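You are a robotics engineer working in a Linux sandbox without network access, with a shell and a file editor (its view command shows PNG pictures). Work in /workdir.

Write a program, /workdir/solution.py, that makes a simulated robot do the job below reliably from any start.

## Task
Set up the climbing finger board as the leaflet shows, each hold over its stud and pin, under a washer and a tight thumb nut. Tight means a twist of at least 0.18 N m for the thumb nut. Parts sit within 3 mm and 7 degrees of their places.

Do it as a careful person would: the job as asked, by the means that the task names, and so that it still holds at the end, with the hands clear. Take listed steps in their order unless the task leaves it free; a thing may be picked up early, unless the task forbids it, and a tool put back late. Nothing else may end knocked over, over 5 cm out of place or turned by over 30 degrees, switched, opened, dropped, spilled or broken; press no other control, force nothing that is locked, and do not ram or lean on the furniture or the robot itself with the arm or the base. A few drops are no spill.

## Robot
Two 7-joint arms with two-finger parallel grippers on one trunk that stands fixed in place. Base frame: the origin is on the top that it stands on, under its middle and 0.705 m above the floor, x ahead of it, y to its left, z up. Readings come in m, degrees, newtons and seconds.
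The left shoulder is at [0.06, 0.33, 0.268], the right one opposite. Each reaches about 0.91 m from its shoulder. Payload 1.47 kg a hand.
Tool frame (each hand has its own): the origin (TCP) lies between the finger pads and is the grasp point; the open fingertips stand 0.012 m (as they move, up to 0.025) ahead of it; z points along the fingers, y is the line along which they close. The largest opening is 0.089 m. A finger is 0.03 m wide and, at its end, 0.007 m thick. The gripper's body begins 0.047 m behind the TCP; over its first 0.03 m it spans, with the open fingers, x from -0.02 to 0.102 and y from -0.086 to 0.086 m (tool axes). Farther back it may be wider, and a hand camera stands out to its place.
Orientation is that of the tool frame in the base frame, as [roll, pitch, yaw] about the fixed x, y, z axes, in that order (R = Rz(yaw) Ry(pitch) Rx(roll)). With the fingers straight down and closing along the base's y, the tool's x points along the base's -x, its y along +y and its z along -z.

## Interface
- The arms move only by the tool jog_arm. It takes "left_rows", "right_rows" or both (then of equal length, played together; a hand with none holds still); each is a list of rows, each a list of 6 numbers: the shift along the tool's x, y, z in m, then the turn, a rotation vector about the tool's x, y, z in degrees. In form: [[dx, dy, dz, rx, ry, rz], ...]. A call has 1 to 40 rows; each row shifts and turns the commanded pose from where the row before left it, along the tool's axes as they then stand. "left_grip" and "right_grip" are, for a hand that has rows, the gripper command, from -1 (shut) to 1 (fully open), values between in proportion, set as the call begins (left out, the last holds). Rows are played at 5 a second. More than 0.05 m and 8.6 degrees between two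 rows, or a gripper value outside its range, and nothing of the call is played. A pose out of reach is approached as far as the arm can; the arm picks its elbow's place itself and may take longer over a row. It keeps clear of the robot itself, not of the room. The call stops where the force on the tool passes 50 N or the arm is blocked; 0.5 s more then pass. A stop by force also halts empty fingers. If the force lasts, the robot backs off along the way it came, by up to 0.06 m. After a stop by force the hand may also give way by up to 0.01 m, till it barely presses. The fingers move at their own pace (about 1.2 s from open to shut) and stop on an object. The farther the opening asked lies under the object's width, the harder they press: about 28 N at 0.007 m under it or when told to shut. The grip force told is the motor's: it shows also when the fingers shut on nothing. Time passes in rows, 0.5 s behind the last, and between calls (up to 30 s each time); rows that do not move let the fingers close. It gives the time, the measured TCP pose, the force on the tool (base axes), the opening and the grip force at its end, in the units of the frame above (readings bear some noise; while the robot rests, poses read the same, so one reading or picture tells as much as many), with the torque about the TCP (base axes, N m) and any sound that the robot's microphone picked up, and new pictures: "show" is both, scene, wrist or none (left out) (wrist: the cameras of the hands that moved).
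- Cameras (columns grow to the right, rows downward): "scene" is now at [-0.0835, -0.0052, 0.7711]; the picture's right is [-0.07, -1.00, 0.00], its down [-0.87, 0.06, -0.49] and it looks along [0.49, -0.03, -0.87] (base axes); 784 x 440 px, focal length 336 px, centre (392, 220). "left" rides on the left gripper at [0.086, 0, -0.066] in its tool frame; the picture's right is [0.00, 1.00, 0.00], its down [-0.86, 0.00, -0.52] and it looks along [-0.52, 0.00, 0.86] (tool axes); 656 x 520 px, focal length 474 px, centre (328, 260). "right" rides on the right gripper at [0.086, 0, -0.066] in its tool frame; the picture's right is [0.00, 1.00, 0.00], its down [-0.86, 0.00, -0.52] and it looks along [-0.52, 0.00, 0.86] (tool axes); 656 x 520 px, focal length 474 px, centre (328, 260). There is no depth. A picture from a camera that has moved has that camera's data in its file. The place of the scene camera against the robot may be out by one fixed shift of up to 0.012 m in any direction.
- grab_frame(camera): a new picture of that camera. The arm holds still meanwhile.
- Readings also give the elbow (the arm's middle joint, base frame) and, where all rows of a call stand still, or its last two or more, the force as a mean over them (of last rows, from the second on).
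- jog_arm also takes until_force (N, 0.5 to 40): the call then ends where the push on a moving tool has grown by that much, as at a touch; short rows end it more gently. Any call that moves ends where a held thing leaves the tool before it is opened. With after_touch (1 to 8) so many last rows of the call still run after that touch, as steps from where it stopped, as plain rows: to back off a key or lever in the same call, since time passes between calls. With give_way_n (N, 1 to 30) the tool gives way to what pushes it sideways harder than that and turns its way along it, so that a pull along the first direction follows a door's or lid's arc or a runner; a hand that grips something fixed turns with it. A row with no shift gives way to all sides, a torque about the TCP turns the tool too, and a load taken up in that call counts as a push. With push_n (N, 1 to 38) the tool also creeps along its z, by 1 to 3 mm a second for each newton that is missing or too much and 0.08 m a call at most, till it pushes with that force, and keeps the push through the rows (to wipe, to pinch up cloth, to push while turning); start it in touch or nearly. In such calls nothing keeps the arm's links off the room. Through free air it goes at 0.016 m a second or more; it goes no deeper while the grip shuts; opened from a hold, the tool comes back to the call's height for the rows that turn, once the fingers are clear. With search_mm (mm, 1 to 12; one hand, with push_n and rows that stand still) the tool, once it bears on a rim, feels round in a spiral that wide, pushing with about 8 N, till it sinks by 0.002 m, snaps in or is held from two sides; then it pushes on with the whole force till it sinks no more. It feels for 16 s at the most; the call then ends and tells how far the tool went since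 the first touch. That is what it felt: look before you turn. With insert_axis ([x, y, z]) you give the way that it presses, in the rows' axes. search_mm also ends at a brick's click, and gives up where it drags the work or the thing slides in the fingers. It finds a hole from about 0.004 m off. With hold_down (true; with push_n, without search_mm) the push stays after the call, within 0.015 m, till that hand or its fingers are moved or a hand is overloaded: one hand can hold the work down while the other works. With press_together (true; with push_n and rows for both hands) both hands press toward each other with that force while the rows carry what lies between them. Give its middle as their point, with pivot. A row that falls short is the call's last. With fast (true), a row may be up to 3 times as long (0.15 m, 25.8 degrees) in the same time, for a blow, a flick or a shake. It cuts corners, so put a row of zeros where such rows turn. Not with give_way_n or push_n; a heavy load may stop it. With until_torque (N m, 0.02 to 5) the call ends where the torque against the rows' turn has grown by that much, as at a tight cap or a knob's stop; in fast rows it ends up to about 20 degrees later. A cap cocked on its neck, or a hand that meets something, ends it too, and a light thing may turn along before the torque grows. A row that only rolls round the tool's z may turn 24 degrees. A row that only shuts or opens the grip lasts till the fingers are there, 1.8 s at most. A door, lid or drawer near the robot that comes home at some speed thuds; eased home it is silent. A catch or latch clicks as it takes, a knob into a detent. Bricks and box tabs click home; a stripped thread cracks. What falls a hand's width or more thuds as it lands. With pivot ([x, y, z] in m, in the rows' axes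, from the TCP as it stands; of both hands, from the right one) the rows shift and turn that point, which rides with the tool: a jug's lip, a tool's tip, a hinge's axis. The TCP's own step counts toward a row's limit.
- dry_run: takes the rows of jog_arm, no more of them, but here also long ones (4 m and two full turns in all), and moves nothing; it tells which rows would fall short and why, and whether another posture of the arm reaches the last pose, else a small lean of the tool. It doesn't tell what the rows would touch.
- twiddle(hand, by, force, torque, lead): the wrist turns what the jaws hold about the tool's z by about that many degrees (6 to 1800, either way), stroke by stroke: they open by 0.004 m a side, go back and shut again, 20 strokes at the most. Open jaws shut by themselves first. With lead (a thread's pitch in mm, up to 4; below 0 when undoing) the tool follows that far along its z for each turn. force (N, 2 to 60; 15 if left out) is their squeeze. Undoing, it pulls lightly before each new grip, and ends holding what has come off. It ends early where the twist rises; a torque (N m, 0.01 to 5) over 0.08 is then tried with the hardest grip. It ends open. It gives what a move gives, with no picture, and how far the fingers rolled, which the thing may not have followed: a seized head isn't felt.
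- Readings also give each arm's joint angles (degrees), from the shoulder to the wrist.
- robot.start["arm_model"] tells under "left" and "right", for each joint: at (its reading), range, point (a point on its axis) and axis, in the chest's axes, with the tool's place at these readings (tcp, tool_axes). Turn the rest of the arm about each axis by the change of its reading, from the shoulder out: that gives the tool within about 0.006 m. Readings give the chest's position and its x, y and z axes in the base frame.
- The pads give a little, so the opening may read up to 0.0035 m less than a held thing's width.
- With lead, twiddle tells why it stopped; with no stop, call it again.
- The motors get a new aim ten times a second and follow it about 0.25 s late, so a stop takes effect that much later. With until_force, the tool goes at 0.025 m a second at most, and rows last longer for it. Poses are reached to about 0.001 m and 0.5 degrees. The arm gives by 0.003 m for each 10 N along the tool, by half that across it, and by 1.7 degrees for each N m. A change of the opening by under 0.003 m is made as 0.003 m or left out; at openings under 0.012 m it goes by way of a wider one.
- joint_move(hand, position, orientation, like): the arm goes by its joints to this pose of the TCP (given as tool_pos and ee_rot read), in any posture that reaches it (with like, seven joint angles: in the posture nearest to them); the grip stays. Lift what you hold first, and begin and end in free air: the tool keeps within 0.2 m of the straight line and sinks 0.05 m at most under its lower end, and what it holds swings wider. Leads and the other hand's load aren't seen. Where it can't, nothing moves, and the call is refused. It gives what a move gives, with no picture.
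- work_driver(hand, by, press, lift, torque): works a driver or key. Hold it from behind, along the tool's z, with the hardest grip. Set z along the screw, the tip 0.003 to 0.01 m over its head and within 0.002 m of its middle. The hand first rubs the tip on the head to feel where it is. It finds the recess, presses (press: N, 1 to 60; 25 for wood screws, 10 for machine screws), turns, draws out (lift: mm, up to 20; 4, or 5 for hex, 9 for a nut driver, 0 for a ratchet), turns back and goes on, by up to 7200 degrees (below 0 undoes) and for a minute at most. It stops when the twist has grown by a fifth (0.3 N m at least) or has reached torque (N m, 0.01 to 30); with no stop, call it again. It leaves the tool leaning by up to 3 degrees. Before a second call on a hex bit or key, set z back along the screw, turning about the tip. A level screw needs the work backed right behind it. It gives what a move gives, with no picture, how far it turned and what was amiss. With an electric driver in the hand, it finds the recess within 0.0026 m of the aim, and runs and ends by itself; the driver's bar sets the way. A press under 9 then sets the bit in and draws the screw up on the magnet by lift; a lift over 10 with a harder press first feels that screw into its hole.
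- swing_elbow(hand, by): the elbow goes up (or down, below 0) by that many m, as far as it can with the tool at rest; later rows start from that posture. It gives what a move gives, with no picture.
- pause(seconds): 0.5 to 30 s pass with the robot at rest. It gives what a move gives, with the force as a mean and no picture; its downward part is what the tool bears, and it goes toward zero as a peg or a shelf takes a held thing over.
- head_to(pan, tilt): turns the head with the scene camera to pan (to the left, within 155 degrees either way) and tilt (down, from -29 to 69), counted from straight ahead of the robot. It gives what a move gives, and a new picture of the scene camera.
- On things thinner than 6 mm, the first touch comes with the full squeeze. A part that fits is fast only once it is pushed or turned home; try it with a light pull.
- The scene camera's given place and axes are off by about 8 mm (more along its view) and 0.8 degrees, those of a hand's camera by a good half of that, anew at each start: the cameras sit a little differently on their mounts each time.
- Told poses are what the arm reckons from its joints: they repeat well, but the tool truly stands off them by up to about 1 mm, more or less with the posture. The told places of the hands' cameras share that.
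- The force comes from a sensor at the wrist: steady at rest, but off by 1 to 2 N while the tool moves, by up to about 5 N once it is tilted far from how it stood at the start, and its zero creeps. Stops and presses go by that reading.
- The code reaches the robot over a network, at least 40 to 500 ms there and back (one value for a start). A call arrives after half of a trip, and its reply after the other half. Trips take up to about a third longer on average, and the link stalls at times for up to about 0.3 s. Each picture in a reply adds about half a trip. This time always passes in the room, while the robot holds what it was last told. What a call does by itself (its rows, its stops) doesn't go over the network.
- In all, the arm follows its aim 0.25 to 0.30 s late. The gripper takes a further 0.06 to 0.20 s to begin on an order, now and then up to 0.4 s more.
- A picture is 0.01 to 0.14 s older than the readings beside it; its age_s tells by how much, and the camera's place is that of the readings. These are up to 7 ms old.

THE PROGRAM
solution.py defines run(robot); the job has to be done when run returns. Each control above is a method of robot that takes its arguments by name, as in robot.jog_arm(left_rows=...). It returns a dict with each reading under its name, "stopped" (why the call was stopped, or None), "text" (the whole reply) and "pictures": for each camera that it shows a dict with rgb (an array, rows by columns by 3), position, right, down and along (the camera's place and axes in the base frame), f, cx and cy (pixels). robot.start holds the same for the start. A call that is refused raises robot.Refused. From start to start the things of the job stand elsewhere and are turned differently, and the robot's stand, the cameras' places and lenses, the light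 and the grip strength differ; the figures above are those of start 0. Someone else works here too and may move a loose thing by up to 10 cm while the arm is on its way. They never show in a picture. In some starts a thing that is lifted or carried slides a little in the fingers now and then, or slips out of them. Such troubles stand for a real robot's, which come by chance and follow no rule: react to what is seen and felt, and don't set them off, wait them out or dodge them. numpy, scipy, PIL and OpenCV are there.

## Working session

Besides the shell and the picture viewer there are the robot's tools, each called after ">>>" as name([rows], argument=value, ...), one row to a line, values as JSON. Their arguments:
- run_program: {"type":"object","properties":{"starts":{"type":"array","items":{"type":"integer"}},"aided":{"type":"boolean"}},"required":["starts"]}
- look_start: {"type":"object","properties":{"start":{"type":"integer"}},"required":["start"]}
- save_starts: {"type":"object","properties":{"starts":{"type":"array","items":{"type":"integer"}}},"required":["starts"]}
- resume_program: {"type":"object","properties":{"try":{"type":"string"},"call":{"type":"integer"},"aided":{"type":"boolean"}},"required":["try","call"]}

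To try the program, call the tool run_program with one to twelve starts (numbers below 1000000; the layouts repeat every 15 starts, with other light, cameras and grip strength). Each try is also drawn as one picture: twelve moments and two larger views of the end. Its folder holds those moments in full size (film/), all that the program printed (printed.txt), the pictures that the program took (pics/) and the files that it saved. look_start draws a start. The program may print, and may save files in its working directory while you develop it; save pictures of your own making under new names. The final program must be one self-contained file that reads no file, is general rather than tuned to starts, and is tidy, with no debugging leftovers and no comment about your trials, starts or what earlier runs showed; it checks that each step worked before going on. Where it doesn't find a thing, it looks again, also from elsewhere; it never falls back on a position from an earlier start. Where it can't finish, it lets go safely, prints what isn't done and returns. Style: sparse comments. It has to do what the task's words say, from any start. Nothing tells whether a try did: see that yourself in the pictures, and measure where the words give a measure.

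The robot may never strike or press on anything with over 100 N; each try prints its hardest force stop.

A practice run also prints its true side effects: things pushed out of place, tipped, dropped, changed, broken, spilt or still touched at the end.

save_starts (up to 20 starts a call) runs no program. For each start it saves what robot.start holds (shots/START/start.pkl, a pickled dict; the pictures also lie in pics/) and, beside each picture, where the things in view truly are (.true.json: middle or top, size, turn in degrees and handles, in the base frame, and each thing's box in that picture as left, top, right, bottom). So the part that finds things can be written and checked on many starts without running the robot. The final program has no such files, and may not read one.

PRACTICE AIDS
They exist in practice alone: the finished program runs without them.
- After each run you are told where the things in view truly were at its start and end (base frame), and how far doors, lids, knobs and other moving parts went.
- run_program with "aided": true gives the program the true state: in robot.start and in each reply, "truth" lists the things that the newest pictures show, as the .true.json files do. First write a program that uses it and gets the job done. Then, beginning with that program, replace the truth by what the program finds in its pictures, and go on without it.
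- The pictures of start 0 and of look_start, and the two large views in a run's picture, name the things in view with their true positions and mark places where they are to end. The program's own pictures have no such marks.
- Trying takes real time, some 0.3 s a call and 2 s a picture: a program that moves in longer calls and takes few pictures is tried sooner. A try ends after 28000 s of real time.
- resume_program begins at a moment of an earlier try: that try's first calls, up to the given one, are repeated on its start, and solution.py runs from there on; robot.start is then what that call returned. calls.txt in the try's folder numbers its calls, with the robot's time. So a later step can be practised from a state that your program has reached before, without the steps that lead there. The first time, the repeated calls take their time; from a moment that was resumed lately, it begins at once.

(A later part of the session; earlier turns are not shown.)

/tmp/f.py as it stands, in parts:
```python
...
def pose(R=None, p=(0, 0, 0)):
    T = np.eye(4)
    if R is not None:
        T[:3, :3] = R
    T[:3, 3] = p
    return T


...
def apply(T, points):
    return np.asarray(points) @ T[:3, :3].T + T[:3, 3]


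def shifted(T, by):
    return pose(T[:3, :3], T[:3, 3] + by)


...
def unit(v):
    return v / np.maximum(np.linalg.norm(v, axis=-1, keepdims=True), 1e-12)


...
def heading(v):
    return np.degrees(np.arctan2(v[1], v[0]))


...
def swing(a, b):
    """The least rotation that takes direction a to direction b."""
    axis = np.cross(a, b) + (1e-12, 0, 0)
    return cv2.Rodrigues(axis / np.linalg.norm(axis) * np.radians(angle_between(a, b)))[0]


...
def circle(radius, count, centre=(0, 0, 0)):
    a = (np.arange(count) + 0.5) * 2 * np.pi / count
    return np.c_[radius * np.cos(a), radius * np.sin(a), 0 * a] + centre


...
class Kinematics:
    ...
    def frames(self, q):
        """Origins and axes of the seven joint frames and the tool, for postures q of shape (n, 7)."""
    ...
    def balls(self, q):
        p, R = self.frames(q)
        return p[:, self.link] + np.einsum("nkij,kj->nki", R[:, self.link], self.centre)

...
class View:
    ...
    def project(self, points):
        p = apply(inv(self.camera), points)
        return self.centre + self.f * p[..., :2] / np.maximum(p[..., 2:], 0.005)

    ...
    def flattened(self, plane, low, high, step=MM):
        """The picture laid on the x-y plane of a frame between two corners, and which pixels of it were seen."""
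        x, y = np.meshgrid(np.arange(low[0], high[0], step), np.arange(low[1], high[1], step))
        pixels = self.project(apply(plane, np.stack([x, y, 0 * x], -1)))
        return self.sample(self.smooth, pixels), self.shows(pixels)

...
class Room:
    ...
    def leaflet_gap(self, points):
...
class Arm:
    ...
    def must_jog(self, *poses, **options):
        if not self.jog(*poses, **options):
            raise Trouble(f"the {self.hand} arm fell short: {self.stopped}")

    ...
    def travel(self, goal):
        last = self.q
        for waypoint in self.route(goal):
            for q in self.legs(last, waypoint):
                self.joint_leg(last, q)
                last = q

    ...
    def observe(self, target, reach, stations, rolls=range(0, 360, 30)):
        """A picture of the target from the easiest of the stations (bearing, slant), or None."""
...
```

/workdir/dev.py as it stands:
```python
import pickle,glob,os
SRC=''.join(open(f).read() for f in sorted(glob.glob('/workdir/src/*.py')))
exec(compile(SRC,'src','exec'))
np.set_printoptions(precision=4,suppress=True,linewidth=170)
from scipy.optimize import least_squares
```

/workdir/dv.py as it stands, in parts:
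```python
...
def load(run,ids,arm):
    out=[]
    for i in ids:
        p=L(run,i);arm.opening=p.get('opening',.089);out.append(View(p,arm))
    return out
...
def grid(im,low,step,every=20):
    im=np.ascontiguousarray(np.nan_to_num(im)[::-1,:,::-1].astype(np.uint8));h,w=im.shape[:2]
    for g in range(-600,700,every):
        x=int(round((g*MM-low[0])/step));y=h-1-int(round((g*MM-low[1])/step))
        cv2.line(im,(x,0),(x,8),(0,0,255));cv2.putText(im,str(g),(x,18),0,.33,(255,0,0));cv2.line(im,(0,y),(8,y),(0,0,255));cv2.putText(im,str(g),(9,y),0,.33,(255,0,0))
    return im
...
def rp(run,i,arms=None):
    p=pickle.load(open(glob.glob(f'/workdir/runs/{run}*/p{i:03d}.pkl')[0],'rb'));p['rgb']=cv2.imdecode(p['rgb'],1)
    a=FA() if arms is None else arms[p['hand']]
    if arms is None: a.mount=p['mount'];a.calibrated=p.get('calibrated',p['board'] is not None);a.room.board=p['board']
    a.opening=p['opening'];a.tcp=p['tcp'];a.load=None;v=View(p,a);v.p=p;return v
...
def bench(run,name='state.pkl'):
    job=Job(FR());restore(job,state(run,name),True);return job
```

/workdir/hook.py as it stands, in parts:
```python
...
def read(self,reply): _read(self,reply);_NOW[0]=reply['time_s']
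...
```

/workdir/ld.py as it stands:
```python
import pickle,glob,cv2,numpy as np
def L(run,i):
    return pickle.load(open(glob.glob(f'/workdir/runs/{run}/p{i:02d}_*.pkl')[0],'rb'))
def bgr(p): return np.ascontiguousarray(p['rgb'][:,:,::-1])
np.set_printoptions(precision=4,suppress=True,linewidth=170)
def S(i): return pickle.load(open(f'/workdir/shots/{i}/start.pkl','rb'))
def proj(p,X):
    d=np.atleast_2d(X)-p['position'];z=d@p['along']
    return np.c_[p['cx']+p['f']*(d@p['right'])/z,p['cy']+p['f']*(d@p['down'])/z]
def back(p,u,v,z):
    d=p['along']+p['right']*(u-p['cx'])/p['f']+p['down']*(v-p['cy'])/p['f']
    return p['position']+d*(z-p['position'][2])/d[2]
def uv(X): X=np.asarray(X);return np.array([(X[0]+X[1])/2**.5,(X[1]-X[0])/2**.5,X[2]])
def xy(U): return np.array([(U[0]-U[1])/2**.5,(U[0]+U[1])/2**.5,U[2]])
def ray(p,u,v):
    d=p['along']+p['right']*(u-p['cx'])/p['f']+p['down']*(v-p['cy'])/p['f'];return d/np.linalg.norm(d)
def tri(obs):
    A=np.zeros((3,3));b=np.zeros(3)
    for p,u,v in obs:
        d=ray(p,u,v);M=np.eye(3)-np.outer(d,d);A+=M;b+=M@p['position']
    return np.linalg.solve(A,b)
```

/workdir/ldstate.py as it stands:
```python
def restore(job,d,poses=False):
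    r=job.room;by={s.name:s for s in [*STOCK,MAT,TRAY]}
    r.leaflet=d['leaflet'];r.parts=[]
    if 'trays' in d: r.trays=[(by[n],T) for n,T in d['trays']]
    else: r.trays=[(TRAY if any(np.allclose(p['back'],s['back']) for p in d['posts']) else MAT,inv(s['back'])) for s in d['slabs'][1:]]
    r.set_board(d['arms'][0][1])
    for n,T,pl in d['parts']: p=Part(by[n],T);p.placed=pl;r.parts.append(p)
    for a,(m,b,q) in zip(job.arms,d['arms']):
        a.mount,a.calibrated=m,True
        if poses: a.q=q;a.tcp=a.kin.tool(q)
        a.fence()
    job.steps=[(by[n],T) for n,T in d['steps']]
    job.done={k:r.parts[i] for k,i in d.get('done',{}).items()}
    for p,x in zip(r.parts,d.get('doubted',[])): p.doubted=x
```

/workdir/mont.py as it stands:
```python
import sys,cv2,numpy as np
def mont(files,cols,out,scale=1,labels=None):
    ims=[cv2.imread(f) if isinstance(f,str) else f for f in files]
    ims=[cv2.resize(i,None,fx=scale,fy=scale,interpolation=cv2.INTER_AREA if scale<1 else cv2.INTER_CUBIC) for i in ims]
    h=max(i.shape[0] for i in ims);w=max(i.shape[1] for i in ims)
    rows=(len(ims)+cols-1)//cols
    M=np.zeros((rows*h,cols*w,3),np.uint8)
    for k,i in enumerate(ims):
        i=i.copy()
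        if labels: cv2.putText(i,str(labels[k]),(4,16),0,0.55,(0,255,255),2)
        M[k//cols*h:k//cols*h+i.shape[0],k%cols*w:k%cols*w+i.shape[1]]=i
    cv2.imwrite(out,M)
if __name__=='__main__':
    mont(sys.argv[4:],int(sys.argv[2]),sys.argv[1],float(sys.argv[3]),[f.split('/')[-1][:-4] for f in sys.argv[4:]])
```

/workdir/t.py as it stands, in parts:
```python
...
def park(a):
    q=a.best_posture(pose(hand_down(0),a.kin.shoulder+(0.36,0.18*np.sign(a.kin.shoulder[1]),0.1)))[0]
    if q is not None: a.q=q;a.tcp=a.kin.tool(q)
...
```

View /workdir/v/a.png

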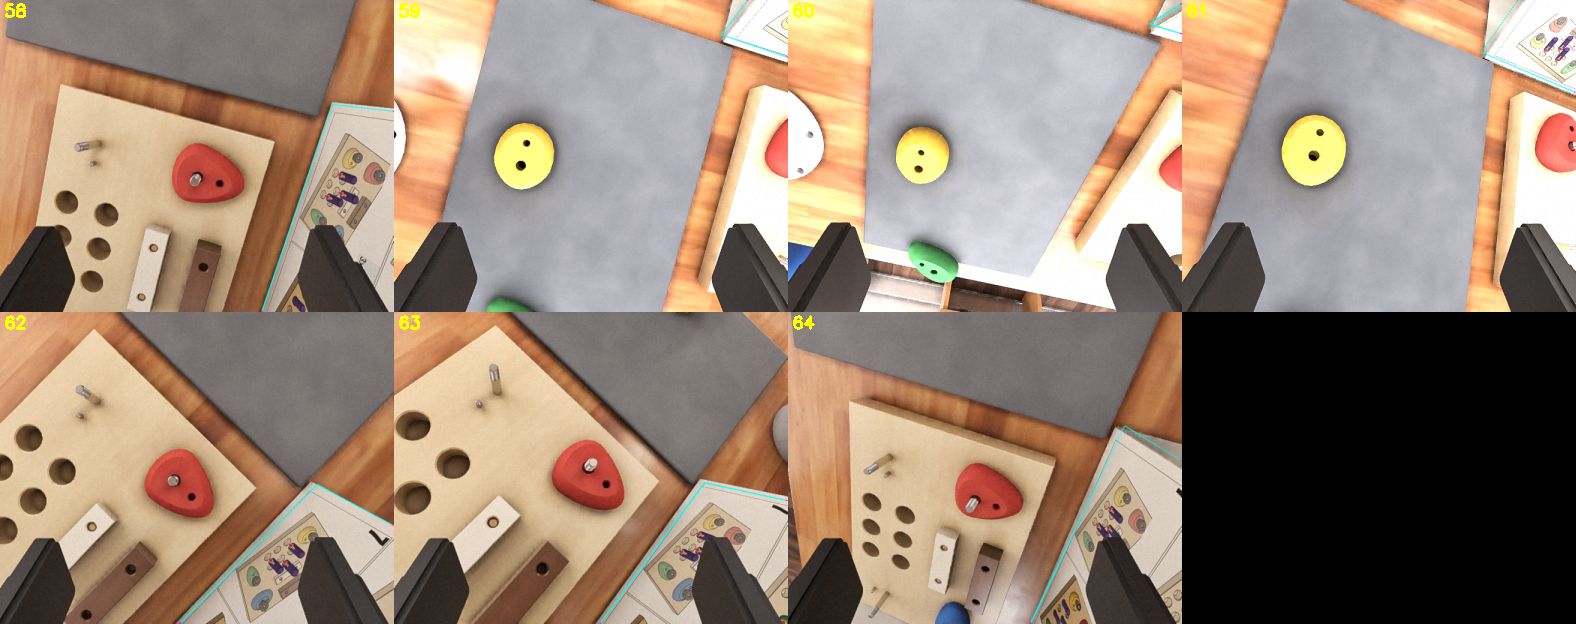

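```bash
cd /workdir && cat > t4.py <<'E'
exec(open('dv.py').read())
job=bench('018_start35','state0.pkl');arms={a.hand:a for a in job.arms};room=job.room
a=arms['left'];kin=a.kin
v=rp('018_start35',63,arms);q=v.p['q']
B=kin.balls(q[None])[0];lg=room.leaflet_gap(B)-kin.radius
L=apply(inv(room.leaflet),B)
for i in range(len(B)):
    if 2<=kin.link[i]<=5: print(kin.link[i],kin.centre[i]*1e3,L[i]*1e3,'%.1f'%(lg[i]*1e3))
print(kin.limits, arms['right'].kin.limits,kin.sense)
E
python t4.py; ls v/ | head -50; ls *.py; ls shots | head -30
```

```text
2 [  0.   0. -90.] [ 45.8651 399.8227 343.037 ] 210.7
2 [ 13.3333 -11.6667 -60.    ] [ 69.4812 408.6014 367.1015] 227.0
2 [ 26.6667 -23.3333 -30.    ] [ 93.0974 417.3802 391.166 ] 244.6
2 [ 40. -35.   0.] [116.7136 426.1589 415.2305] 263.3
3 [  0. -25.   0.] [128.8403 418.3907 408.2413] 258.1
3 [0.  2.5 0. ] [139.4425 422.1221 383.1431] 250.6
3 [ 0. 30.  0.] [150.0448 425.8536 358.0449] 245.1
3 [ 0.  57.5  0. ] [160.647  429.585  332.9467] 241.7
3 [ 0. 85.  0.] [171.2493 433.3164 307.8486] 240.5
3 [ 0. 85.  0.] [171.2493 433.3164 307.8486] 240.5
3 [-19.375  82.5    21.25 ] [181.1102 406.3426 310.7431] 214.4
3 [-38.75  80.    42.5 ] [190.9711 379.3688 313.6376] 188.4
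3 [-58.125  77.5    63.75 ] [200.832  352.395  316.5321] 162.8
3 [-77.5  75.   85. ] [210.6929 325.4211 319.4266] 137.6
3 [-77.5  75.   85. ] [210.6929 325.4211 319.4266] 135.6
3 [-77.5     50.      86.6667] [200.5721 320.4932 341.8111] 138.9
3 [-77.5     25.      88.3333] [190.4514 315.5653 364.1955] 144.9
3 [-77.5   0.   90. ] [180.3306 310.6374 386.5799] 153.3
3 [-77.5   0.   90. ] [180.3306 310.6374 386.5799] 154.3
3 [-77.5   0.  117.5] [172.3715 285.2982 379.4505] 130.0
3 [-77.5   0.  145. ] [164.4124 259.959  372.3211] 106.4
3 [-77.5   0.  172.5] [156.4534 234.6198 365.1917] 83.8
3 [-77.5   0.  200. ] [148.4943 209.2806 358.0623] 62.9
4 [   0.    0. -140.] [147.7707 206.9771 357.4141] 66.1
4 [   0.  -12. -112.] [130.7338 181.7342 358.1481] 55.7
4 [  0. -24. -84.] [113.6969 156.4913 358.8821] 51.2
4 [  0. -36. -56.] [ 96.6599 131.2484 359.6161] 53.3
4 [  0. -48. -28.] [ 79.623  106.0054 360.3501] 61.6
4 [  0. -60.   0.] [ 62.5861  80.7625 361.0841] 74.8
5 [  0. -60.   0.] [ 62.5861  80.7625 361.0841] 74.8
5 [  0. -30.   0.] [ 84.9189  79.37   341.1015] 60.1
5 [0. 0. 0.] [107.2518  77.9775 321.1189] 47.5
5 [ 0. 30.  0.] [129.5847  76.585  301.1363] 37.8
5 [ 0. 20.  0.] [122.1404  77.0492 307.7972] 40.7
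5 [-25.3333  13.3333  -3.3333] [124.3361  54.776  321.812 ] 67.0
5 [-50.6667   6.6667  -6.6667] [126.5318  32.5027 335.8268] 93.3
5 [-76.   0. -10.] [128.7275  10.2294 349.8416] 119.7
5 [-76.   0. -20.] [135.102   13.6922 356.7245] 120.5
5 [-76.       0.      13.3333] [113.8536   2.1497 333.7813] 118.6
5 [-76.       0.      46.6667] [ 92.6053  -9.3927 310.8381] 117.2
5 [-76.   0.  80.] [ 71.3569 -20.9352 287.8949] 115.8
[[ -14.  175.]
 [-116.  118.]
 [-175.  175.]
 [  -3.  181.]
 [-175.  175.]
 [ -95.  178.]
 [-175.  175.]] [[-175.  175.]
 [-116.  118.]
 [-175.  175.]
 [  -3.  181.]
 [-175.  175.]
 [ -95.  178.]
 [-175.  175.]] -1.0
a.png
b.png
p1.txt
p2.txt
prof
s0.png
s1.png
s2.png
ba.py
ba2.py
build.py
caps.py
dev.py
devsol.py
dv.py
final.py
g.py
hf.py
hook.py
kin0.py
kin1.py
ld.py
ldstate.py
lib0.py
mont.py
o.py
solution.py
t.py
t2.py
t3.py
t4.py
0
1
10
11
12
13
14
2
3
4
5
6
7
8
9
```

```bash
cd /workdir && cat caps.py | head -40; cat ld.py; ls runs/018_start35/ | grep -v '^p[0-9]' ; ls runs/018_start35/film runs/018_start35/pics | head -40
```

```text
import numpy as np
# frame index, a, b, radius (left arm)
CAPS=[(0,(0,0,-.27),(0,0,0),.05),
(1,(0,0,0),(0,-.09,0),.052),
(1,(0,-.09,0),(0,-.09,.10),.052),
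(1,(0,-.09,.10),(0,0,.10),.052),
(1,(0,0,.10),(0,0,.2),.047),
(2,(0,0,-.09),(.0525,-.025,0),.047),
(3,(0,-.025,0),(0,.085,0),.046),
(3,(0,.085,0),(-.0775,.075,.085),.046),
(3,(-.0775,.075,.085),(-.0775,0,.09),.047),
(3,(-.0775,0,.09),(-.0775,0,.2),.047),
(4,(0,0,-.14),(0,-.06,0),.042),
(5,(0,-.06,0),(0,.03,0),.042),
(5,(0,.02,0),(-.076,0,-.01),.042),
(5,(-.076,0,-.02),(-.076,0,.08),.043),
(7,(0,0,-.14),(0,0,-.085),.042),
(7,(.04,0,-.115),(.092,0,-.072),.02),
(7,(-.055,0,-.115),(-.055,0,-.10),.025),
]
import pickle,glob,cv2,numpy as np
def L(run,i):
    return pickle.load(open(glob.glob(f'/workdir/runs/{run}/p{i:02d}_*.pkl')[0],'rb'))
def bgr(p): return np.ascontiguousarray(p['rgb'][:,:,::-1])
np.set_printoptions(precision=4,suppress=True,linewidth=170)
def S(i): return pickle.load(open(f'/workdir/shots/{i}/start.pkl','rb'))
def proj(p,X):
    d=np.atleast_2d(X)-p['position'];z=d@p['along']
    return np.c_[p['cx']+p['f']*(d@p['right'])/z,p['cy']+p['f']*(d@p['down'])/z]
def back(p,u,v,z):
    d=p['along']+p['right']*(u-p['cx'])/p['f']+p['down']*(v-p['cy'])/p['f']
    return p['position']+d*(z-p['position'][2])/d[2]
def uv(X): X=np.asarray(X);return np.array([(X[0]+X[1])/2**.5,(X[1]-X[0])/2**.5,X[2]])
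def xy(U): return np.array([(U[0]-U[1])/2**.5,(U[0]+U[1])/2**.5,U[2]])
def ray(p,u,v):
    d=p['along']+p['right']*(u-p['cx'])/p['f']+p['down']*(v-p['cy'])/p['f'];return d/np.linalg.norm(d)
def tri(obs):
    A=np.zeros((3,3));b=np.zeros(3)
    for p,u,v in obs:
        d=ray(p,u,v);M=np.eye(3)-np.outer(d,d);A+=M;b+=M@p['position']
    return np.linalg.solve(A,b)
calls.txt
film
film.png
log.txt
pics
printed.txt
solution.py
state.pkl
state0.pkl
state1.pkl
state10.pkl
state11.pkl
state12.pkl
state13.pkl
state2.pkl
state3.pkl
state4.pkl
state5.pkl
state6.pkl
state7.pkl
state8.pkl
state9.pkl
runs/018_start35/film:
00_0s.png
01_39s.png
02_104s.png
03_170s.png
04_234s.png
05_329s.png
06_509s.png
07_705s.png
08_937s.png
09_1121s.png
10_1363s.png
11_1642s.png

runs/018_start35/pics:
000_left.json
000_left.png
000_right.json
000_right.png
000_scene.json
000_scene.png
006_right.json
006_right.png
008_right.json
008_right.png
011_right.json
011_right.png
013_right.json
013_right.png
016_right.json
016_right.png
018_right.json
018_right.png
021_right.json
021_right.png
024_right.json
024_right.png
027_right.json
027_right.png
029_right.json
```

```bash
cd /workdir && for s in 25 26 32 27; do echo == $s; grep -E "straddle|turned|twiddle" runs/018_start$s/log.txt | sed -E "s/^\[([0-9]+) [^]]*\]/\1/; s/ +/ /g; s/.*twiddle.*(leant on[^N]*N).*rolled: ([0-9.]+) strokes: ([0-9]+).*/   LEANT \2 \3/; s/.*(left|right) twiddle.*rolled: ([0-9.]+) strokes: ([0-9]+).*/   \1 \2 \3/; s/p\[([-0-9.]+) ([-0-9.]+) [^]]*\] r\[[^ ]+ [^ ]+ ([^]]+)\]/at \1 \2 yaw \3/" | tr '\n' ' ' | sed -E 's/([0-9]+ straddle)/\n\1/g; s/ +/ /g; s/\.[0-9]*//g; s/ of [0-9]+//g; s/ at [-0-9]+ [-0-9]+ yaw/ yaw/3g' ; echo; done
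```

```text
== 25

417 straddle [100 -7 -51 148 -9 36 55] at 300 50 yaw -1 left 600 4 418 turned 600 [ 84 -4 -35 148 -5 35 -175] gap 41 at 302 48 yaw 131 left 600 5 419 turned 1200 [ 45 -3 4 148 -1 35 -57] gap 41 yaw -108 left 600 5 420 turned 1800 [ 37 -3 12 149 -0 34 -118] gap 41 yaw -168 left 349 4 left 1 2 422 turned 2150 [ 34 -3 15 149 0 33 -107] gap 41 yaw -157 
450 straddle [ 117 -13 -101 139 -19 39 32] yaw 0 left 600 5 451 turned 600 [115 -21 -98 138 -31 43 -19] gap 41 yaw -59 left 600 5 452 turned 1200 [113 -35 -95 136 -47 51 -70] gap 41 yaw -120 left 600 5 453 turned 1800 [ 112 -48 -92 134 -57 60 -123] gap 41 yaw 178 left 355 4 left 15 2 455 turned 2170 [ 112 -47 -93 134 -57 60 -121] gap 41 yaw -178 
482 straddle [118 47 -79 121 55 62 40] yaw 29 left 600 5 483 turned 600 [ 67 14 -19 125 7 42 12] gap 41 yaw -30 left 600 5 484 turned 1200 [ 37 14 10 124 -3 42 -40] gap 41 yaw -90 left 600 5 485 turned 1800 [ 20 16 28 124 -11 43 -94 ] gap 28 yaw -150 left 373 6 left 1 2 487 turned 2174 [ 19 16 29 125 -12 42 -59] gap 27 yaw -117 
514 straddle [ 150 -30 -124 117 -32 49 43] yaw -1 left 600 5 515 turned 600 [ 139 -43 -109 116 -49 58 -6] gap 41 yaw -61 left 600 5 516 turned 1200 [ 135 -53 -102 115 -59 65 -61] gap 41 yaw -121 left 600 5 517 turned 1800 [ 134 -61 -98 114 -65 71 -119] gap 30 yaw 177 left 355 4 left 1 2 519 turned 2156 [ 135 -57 -101 114 -61 68 -90] gap 41 yaw -152 
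== 26

459 straddle [119 -13 -71 147 -21 39 64] at 302 49 yaw -0 left 600 4 460 turned 600 [ 84 -5 -35 147 -5 36 -175] gap 41 at 301 49 yaw 130 left 600 5 461 turned 1200 [ 45 -4 3 148 -0 36 -59] gap 41 yaw -109 left 600 5 462 turned 1800 [ 38 -4 11 149 0 34 -119] gap 41 yaw -169 left 351 4 left 17 2 464 turned 2168 [ 34 -4 14 149 1 34 -116] gap 41 yaw -164 
493 straddle [ 91 9 -74 139 15 38 4] yaw -0 left 600 5 494 turned 600 [ 36 3 -19 139 2 38 -46] gap 41 yaw -60 left 600 5 495 turned 1200 [ 16 3 0 138 0 38 -104] gap 35 yaw -120 left 600 5 496 turned 1800 [ 13 3 2 139 1 36 14] gap 33 yaw -0 left 353 5 left 1 2 498 turned 2154 [ 11 4 5 139 0 36 -2] gap 30 yaw -18 
534 straddle [108 27 -62 123 33 48 53] yaw 29 left 600 5 535 turned 600 [ 56 13 -8 125 2 40 15] gap 41 yaw -31 left 600 5 536 turned 1200 [ 33 14 15 125 -7 40 -37] gap 41 yaw -91 left 600 5 537 turned 1800 [ 15 16 34 125 -16 41 -91] gap 23 yaw -151 left 360 5 left 1 2 539 turned 2161 [ 19 16 30 125 -14 41 -58] gap 26 yaw -117 
626 straddle [ 77 33 -60 116 37 52 43] yaw 47 left 600 5 627 turned 600 [ 36 18 -15 118 7 43 4] gap 39 yaw -12 left 600 5 628 turned 1200 [ 14 18 7 118 -2 42 -49] gap 21 yaw -73 LEANT 600 5 629 turned 1800 [ -3 21 26 117 -13 44 -102] gap 10 yaw -133 
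644 straddle [ 53 21 -33 118 17 44 56] yaw 46 left 371 4 left 1 2 646 turned 372 [ 19 18 3 119 -1 42 -79] gap 24 yaw -102 
== 32

449 straddle [125 -18 -78 146 -28 41 40] at 301 49 yaw -29 left 600 5 450 turned 600 [106 -8 -58 148 -12 37 -31 ] gap 41 at 300 50 yaw -89 left 600 5 451 turned 1200 [ 86 -5 -37 148 -6 35 -96 ] gap 41 yaw -150 left 600 4 452 turned 1800 [ 55 -4 -6 148 -2 35 -159] gap 41 yaw 149 left 376 5 left 20 2 454 turned 2196 [ 33 -3 16 148 1 36 33] gap 41 yaw -14 
481 straddle [ 88 9 -71 139 14 38 6] yaw 0 left 600 5 482 turned 600 [ 35 3 -18 139 2 38 -44] gap 41 yaw -59 left 600 5 483 turned 1200 [ 16 4 0 138 1 38 -103] gap 34 yaw -118 left 600 5 484 turned 1800 [ 13 4 2 138 0 38 17] gap 32 yaw 1 left 376 5 left 1 2 486 turned 2177 [ 13 4 3 139 0 36 43] gap 31 yaw 27 
540 straddle [ 88 16 -40 125 16 42 96 ] yaw 59 left 600 4 541 turned 600 [ 27 14 21 125 -8 41 -126] gap 35 yaw 179 left 600 5 542 turned 1200 [ 32 14 17 125 -7 42 -7 ] gap 38 yaw -60 left 600 5 543 turned 1800 [ 19 16 29 124 -12 43 -62] gap 26 yaw -120 left 378 5 left 16 2 545 turned 2194 [ 21 16 28 124 -12 42 -45] gap 27 yaw -102 
605 straddle [ 66 25 -46 117 25 47 121] yaw 117 left 600 4 606 turned 600 [ 11 18 11 118 -5 43 -96] gap 18 yaw -122 LEANT 600 5 607 turned 1200 [ -10 21 34 118 -18 44 -147] gap 8 yaw 176 
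621 straddle [ 151 -30 -125 117 -32 49 39] yaw -5 left 600 5 622 turned 600 [ 139 -46 -108 115 -52 60 -8] gap 41 yaw -66 left 368 5 left 1 2 624 turned 969 [ 141 -42 -111 115 -48 58 22] gap 41 yaw -32 
== 27

474 straddle [119 -14 -71 147 -22 38 95] at 301 49 yaw 29 left 600 4 475 turned 600 [ 84 -5 -35 148 -6 36 -156] gap 41 at 298 50 yaw 149 left 600 5 476 turned 1200 [ 45 -4 4 149 -0 35 -40] gap 41 yaw -90 left 600 5 477 turned 1800 [ 38 -4 11 149 0 35 -101] gap 41 yaw -150 left 359 4 left 1 2 479 turned 2160 [ 32 -4 17 149 0 34 -56] gap 41 yaw -106 
508 straddle [ 56 3 -40 139 3 37 73] yaw 59 left 600 5 509 turned 600 [ 27 3 -10 139 1 37 14] gap 41 yaw -0 left 600 5 510 turned 1200 [ 14 3 2 139 1 37 -46 ] gap 35 yaw -61 left 600 5 511 turned 1800 [ 7 4 9 138 0 38 -105] gap 28 yaw -121 left 359 4 left 1 2 513 turned 2160 [ 7 4 9 139 0 37 -67] gap 28 yaw -83 
541 straddle [112 30 -67 123 38 49 51] yaw 29 left 600 5 542 turned 600 [ 58 13 -10 126 4 40 14] gap 41 yaw -30 left 600 5 543 turned 1200 [ 33 13 14 126 -3 40 -40] gap 41 yaw -91 left 600 5 544 turned 1800 [ 17 15 30 126 -10 40 -96] gap 27 yaw -151 left 374 5 left 15 2 546 turned 2189 [ 11 16 36 126 -12 41 -87 ] gap 22 yaw -143 
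590 straddle [ 148 -31 -121 117 -35 50 45] yaw -1 left 600 5 591 turned 600 [ 140 -43 -109 115 -49 59 -5] gap 41 yaw -61 left 600 5 592 turned 1200 [ 137 -53 -102 113 -58 67 -61] gap 41 yaw -122 left 600 5 593 turned 1800 [ 136 -60 -97 113 -65 73 -118] gap 30 yaw 177 left 349 4 left 16 2 595 turned 2165 [ 136 -57 -99 114 -63 69 -100] gap 41 yaw -163 
```

```bash
cd /workdir && cat > solution.py <<'E'
exec(open('/workdir/dev.py').read());exec(open('/workdir/hook.py').read())
def run(robot):
    job=Job(robot);R,L=job.arms
    for arm in job.arms: arm.must_jog(shifted(arm.tcp, UP * max(0.36 - arm.tcp[2, 3], 0)))
    out=[]
    def shots(a,b,qs):
        for q in qs:
            b.park()
            a.travel(np.array(q,float))
            p=a.kin.frames(a.q[None])[0][0]
            tgt=p[4]*0.7+p[3]*0.3
            way=heading(b.kin.shoulder-tgt)
            for st in ([(way+m,75) for m in (0,-15,15)],[(way+m,40) for m in (0,-20,20)],[(way+m,s) for s in(70,85) for m in (np.sign(b.kin.shoulder[1])*-45,np.sign(b.kin.shoulder[1])*-35)]):
                try: v=b.observe(tgt,0.42,st)
                except Trouble as e: print(e);continue
                if v: out.append((a.hand,a.q.copy(),v.n))
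    shots(L,R,[[15,0,0,95,0,30,0],[15,0,0,95,-90,30,0]])
    shots(R,L,[[15,0,0,95,0,30,0]])
    pickle.dump(out,open('out.pkl','wb'));print(out)
E
```

```text
(no output)
```

>>> run_program(starts=[0], aided=true)

```text
start 0: the program ran to its end; ended at 52 s after 26 calls; force stops 0; side effects: none; picture: runs/019_start0/film.png
truly, at the start (base frame, m): red climbing hold middle [0.221, -0.08, 0.02], turned 178.0 degrees; thick washer middle [0.683, 0.148, 0.018], turned 45.0 degrees; blue climbing hold middle [0.184, -0.289, 0.02], turned 22.0 degrees; thick washer middle [0.724, 0.19, 0.018], turned 45.0 degrees; yellow climbing hold middle [0.138, -0.207, 0.02], turned 46.0 degrees; thick washer middle [0.765, 0.231, 0.018], turned 45.0 degrees; green climbing hold middle [0.275, -0.221, 0.02], turned -40.0 degrees; thick washer middle [0.806, 0.272, 0.018], turned 45.0 degrees; dark finger rung middle [0.096, -0.132, 0.019], turned 45.0 degrees; pale finger rung middle [0.062, -0.091, 0.016], turned 46.0 degrees; climbing peg middle [0.562, 0.38, 0.044], turned -5.0 degrees; climbing peg middle [0.438, 0.293, 0.013], turned -47.0 degrees; climbing peg middle [0.588, 0.21, 0.044], turned 156.0 degrees; thumb nut middle [0.626, 0.443, 0.017], turned -30.0 degrees; thumb nut middle [0.581, 0.479, 0.01], turned -57.0 degrees; thumb nut middle [0.859, 0.284, 0.011], turned -118.0 degrees
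truly, at the end (base frame, m): red climbing hold middle [0.221, -0.08, 0.02], turned 178.0 degrees; thick washer middle [0.683, 0.148, 0.018], turned 45.0 degrees; blue climbing hold middle [0.184, -0.289, 0.02], turned 22.0 degrees; thick washer middle [0.724, 0.19, 0.018], turned 45.0 degrees; yellow climbing hold middle [0.138, -0.207, 0.02], turned 46.0 degrees; thick washer middle [0.765, 0.231, 0.018], turned 45.0 degrees; green climbing hold middle [0.275, -0.221, 0.02], turned -40.0 degrees; thick washer middle [0.806, 0.272, 0.018], turned 45.0 degrees; dark finger rung middle [0.096, -0.132, 0.019], turned 45.0 degrees; pale finger rung middle [0.062, -0.091, 0.016], turned 46.0 degrees; climbing peg middle [0.562, 0.38, 0.044], turned -5.0 degrees; climbing peg middle [0.438, 0.293, 0.013], turned -47.0 degrees; climbing peg middle [0.588, 0.21, 0.044], turned 156.0 degrees; thumb nut middle [0.626, 0.443, 0.017], turned -30.0 degrees; thumb nut middle [0.581, 0.479, 0.01], turned -57.0 degrees; thumb nut middle [0.859, 0.284, 0.011], turned -118.0 degrees
[('left', array([18.6, -0.1, -3.6, 95.1, -0.4, 29.9,  0.4]), 0), ('left', array([18.6, -0.1, -3.6, 95.1, -0.4, 29.9,  0.4]), 1), ('left', array([18.6, -0.1, -3.6, 95.1, -0.4, 29.9,  0.4]), 2), ('left', array([ 17.7,  -0.1,  -2.7,  95.1, -90.5,  29.8,   0.5]), 3), ('left', array([ 17.7,  -0.1,  -2.7,  95.1, -90.5,  29.8,   0.5]), 4), ('left', array([ 17.7,  -0.1,  -2.7,  95.1, -90.5,  29.8,   0.5]), 5), ('right', array([19.4,  0. , -4.5, 94.8,  0.3, 30.3, -0.3]), 6), ('right', array([19.4,  0. , -4.5, 94.8,  0.3, 30.3, -0.3]), 7), ('right', array([19.4,  0. , -4.5, 94.8,  0.3, 30.3, -0.3]), 8)]
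```

```bash
cd /workdir && cat > t5.py <<'E'
exec(open('dv.py').read())
out=pickle.load(open('runs/019_start0/out.pkl','rb'))
K={h:Kinematics(h,S(0)) for h in ('left','right')}
ims=[]
for hand,q,i in out:
    v=rp('019_start0',i);k=K[hand];B=k.balls(q[None])[0]
    im=v.rgb[:,:,::-1].copy()
    for links,col in (((0,1,2),(255,0,0)),((3,),(0,160,0)),((4,),(0,0,255)),((5,),(255,0,255)),((7,),(0,200,255))):
        m=np.zeros(im.shape[:2],np.uint8)
        for b,r,l in zip(B,k.radius,k.link):
            if l in links and apply(inv(v.camera),b)[2]>.08:
                d=unit(b-v.eye);ring=b+circle(r,24)@swing(UP,d).T
                cv2.fillConvexPoly(m,np.round(v.project(ring)).astype(np.int32),1)
        cs,_=cv2.findContours(m,cv2.RETR_EXTERNAL,cv2.CHAIN_APPROX_NONE);cv2.drawContours(im,cs,-1,col,1)
    ims.append(im)
mont(ims,3,'v/a.png',.9,list(range(9)))
E
python t5.py
```

```text
(no output)
```

View /workdir/v/a.png

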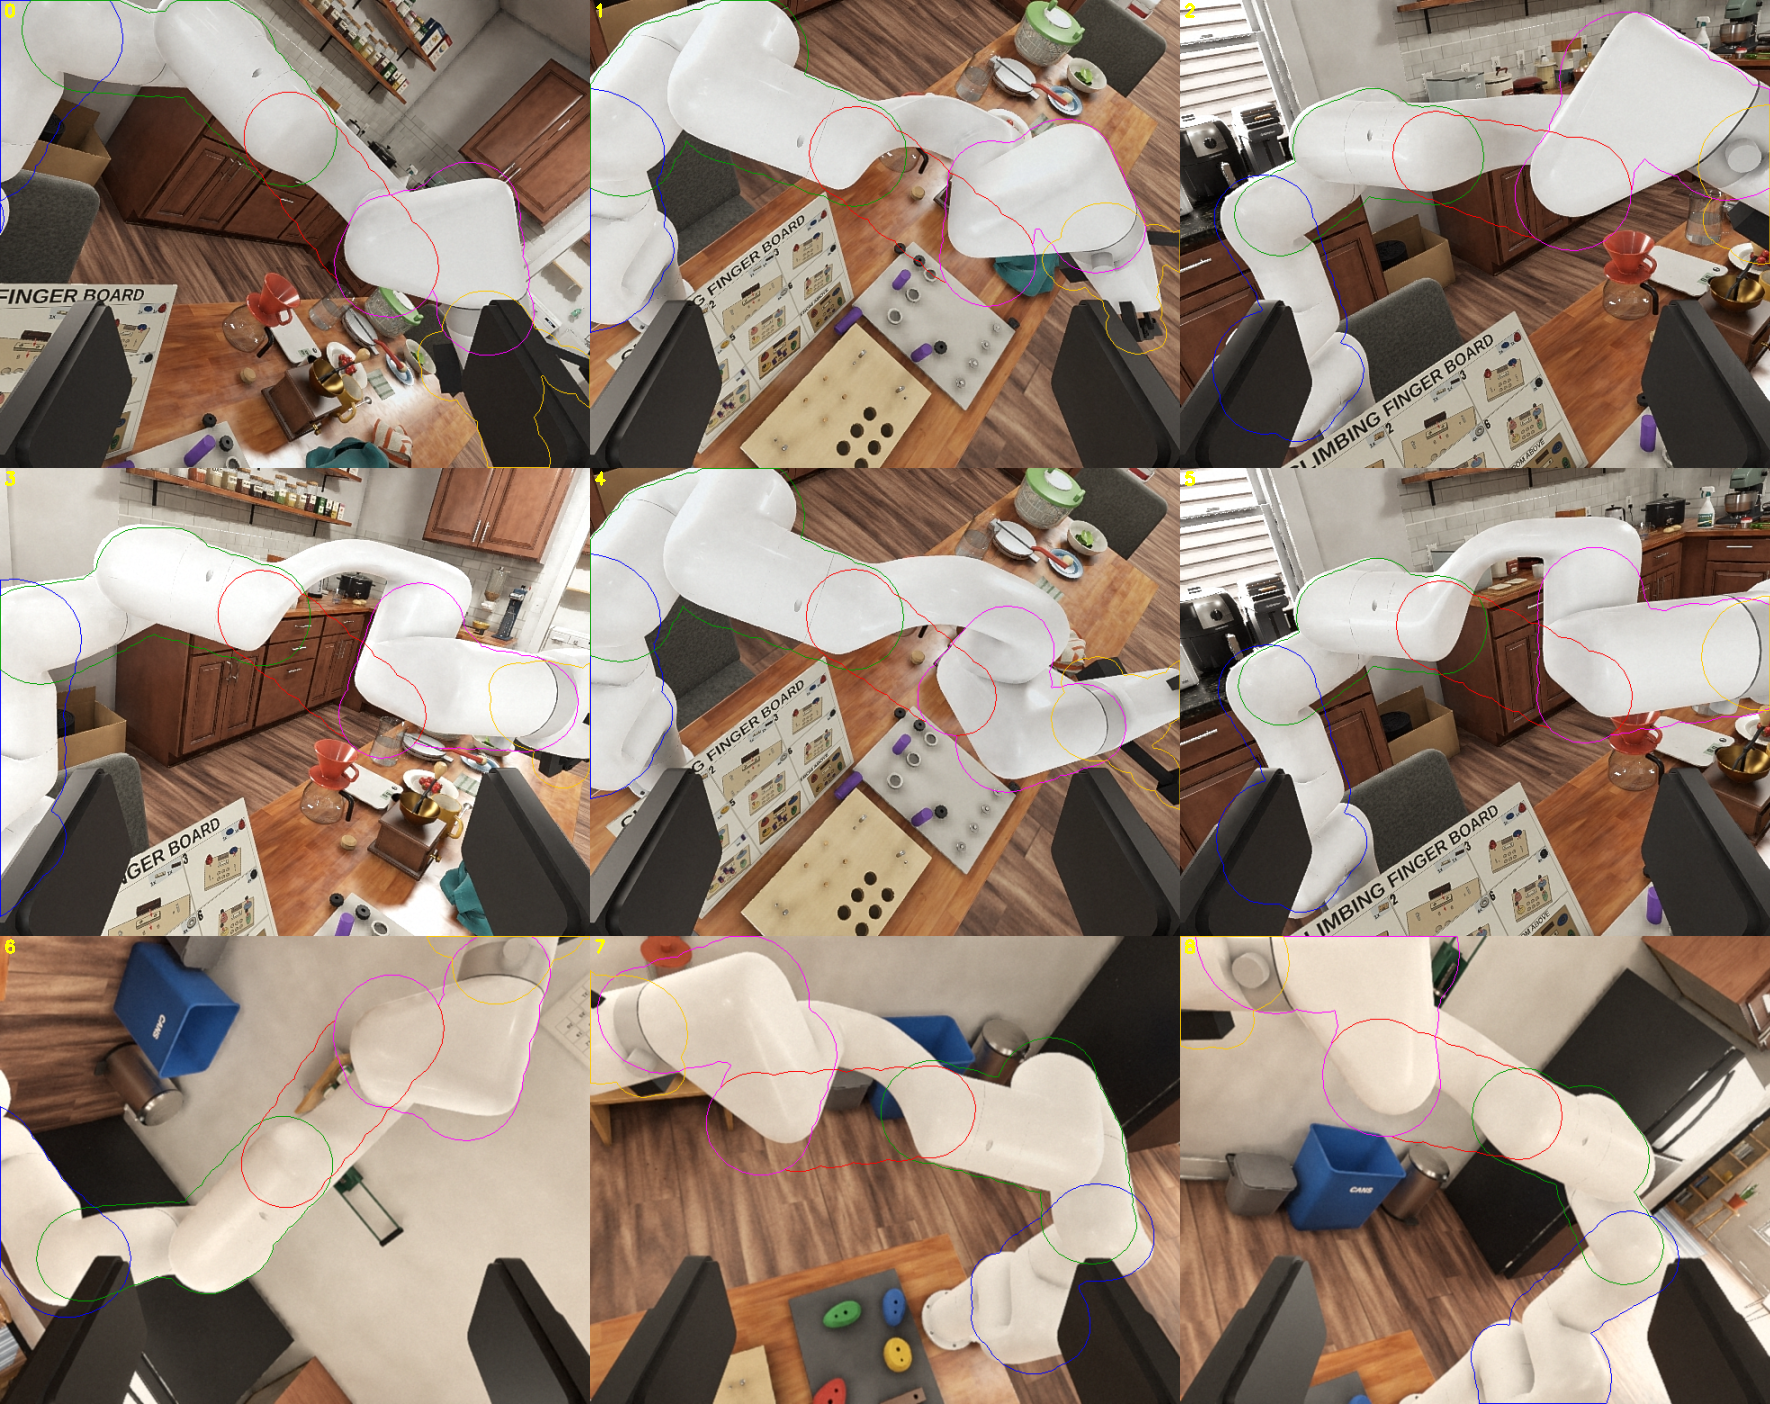

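```bash
cd /workdir && cat > t6.py <<'E'
exec(open('dv.py').read())
out=pickle.load(open('runs/019_start0/out.pkl','rb'))
K={h:Kinematics(h,S(0)) for h in ('left','right')}
ims=[]
for i,fr,cols,low,high,off in ((5,4,(2,1,0),(-.22,-.12),(.12,.14),0),(3,4,(2,1,0),(-.22,-.12),(.12,.14),0),(2,4,(2,0,1),(-.22,-.12),(.12,.14),0.08),(0,5,(2,0,1),(-.16,-.15),(.18,.11),0)):
    hand,q,_=out[i];v=rp('019_start0',i);p,R=K[hand].frames(q[None]);p,R=p[0],R[0]
    T=pose(R[fr][:,cols],p[fr]+R[fr][:,cols[2]]*off)
    im,ok=v.flattened(T,low,high,.4*MM)
    print(i,'eye in frame',apply(inv(pose(R[fr],p[fr])),v.eye))
    ims.append(grid(im,low,.4*MM)[:648,:848])
cv2.imwrite('v/a.png',np.vstack([np.hstack(ims[:2]),np.hstack(ims[2:])]))
E
python t6.py
```

```text
5 eye in frame [-0.3586  0.1358  0.0438]
3 eye in frame [-0.4033  0.0916 -0.0839]
2 eye in frame [-0.1366 -0.3594  0.0443]
0 eye in frame [-0.0358 -0.4064 -0.1189]
```

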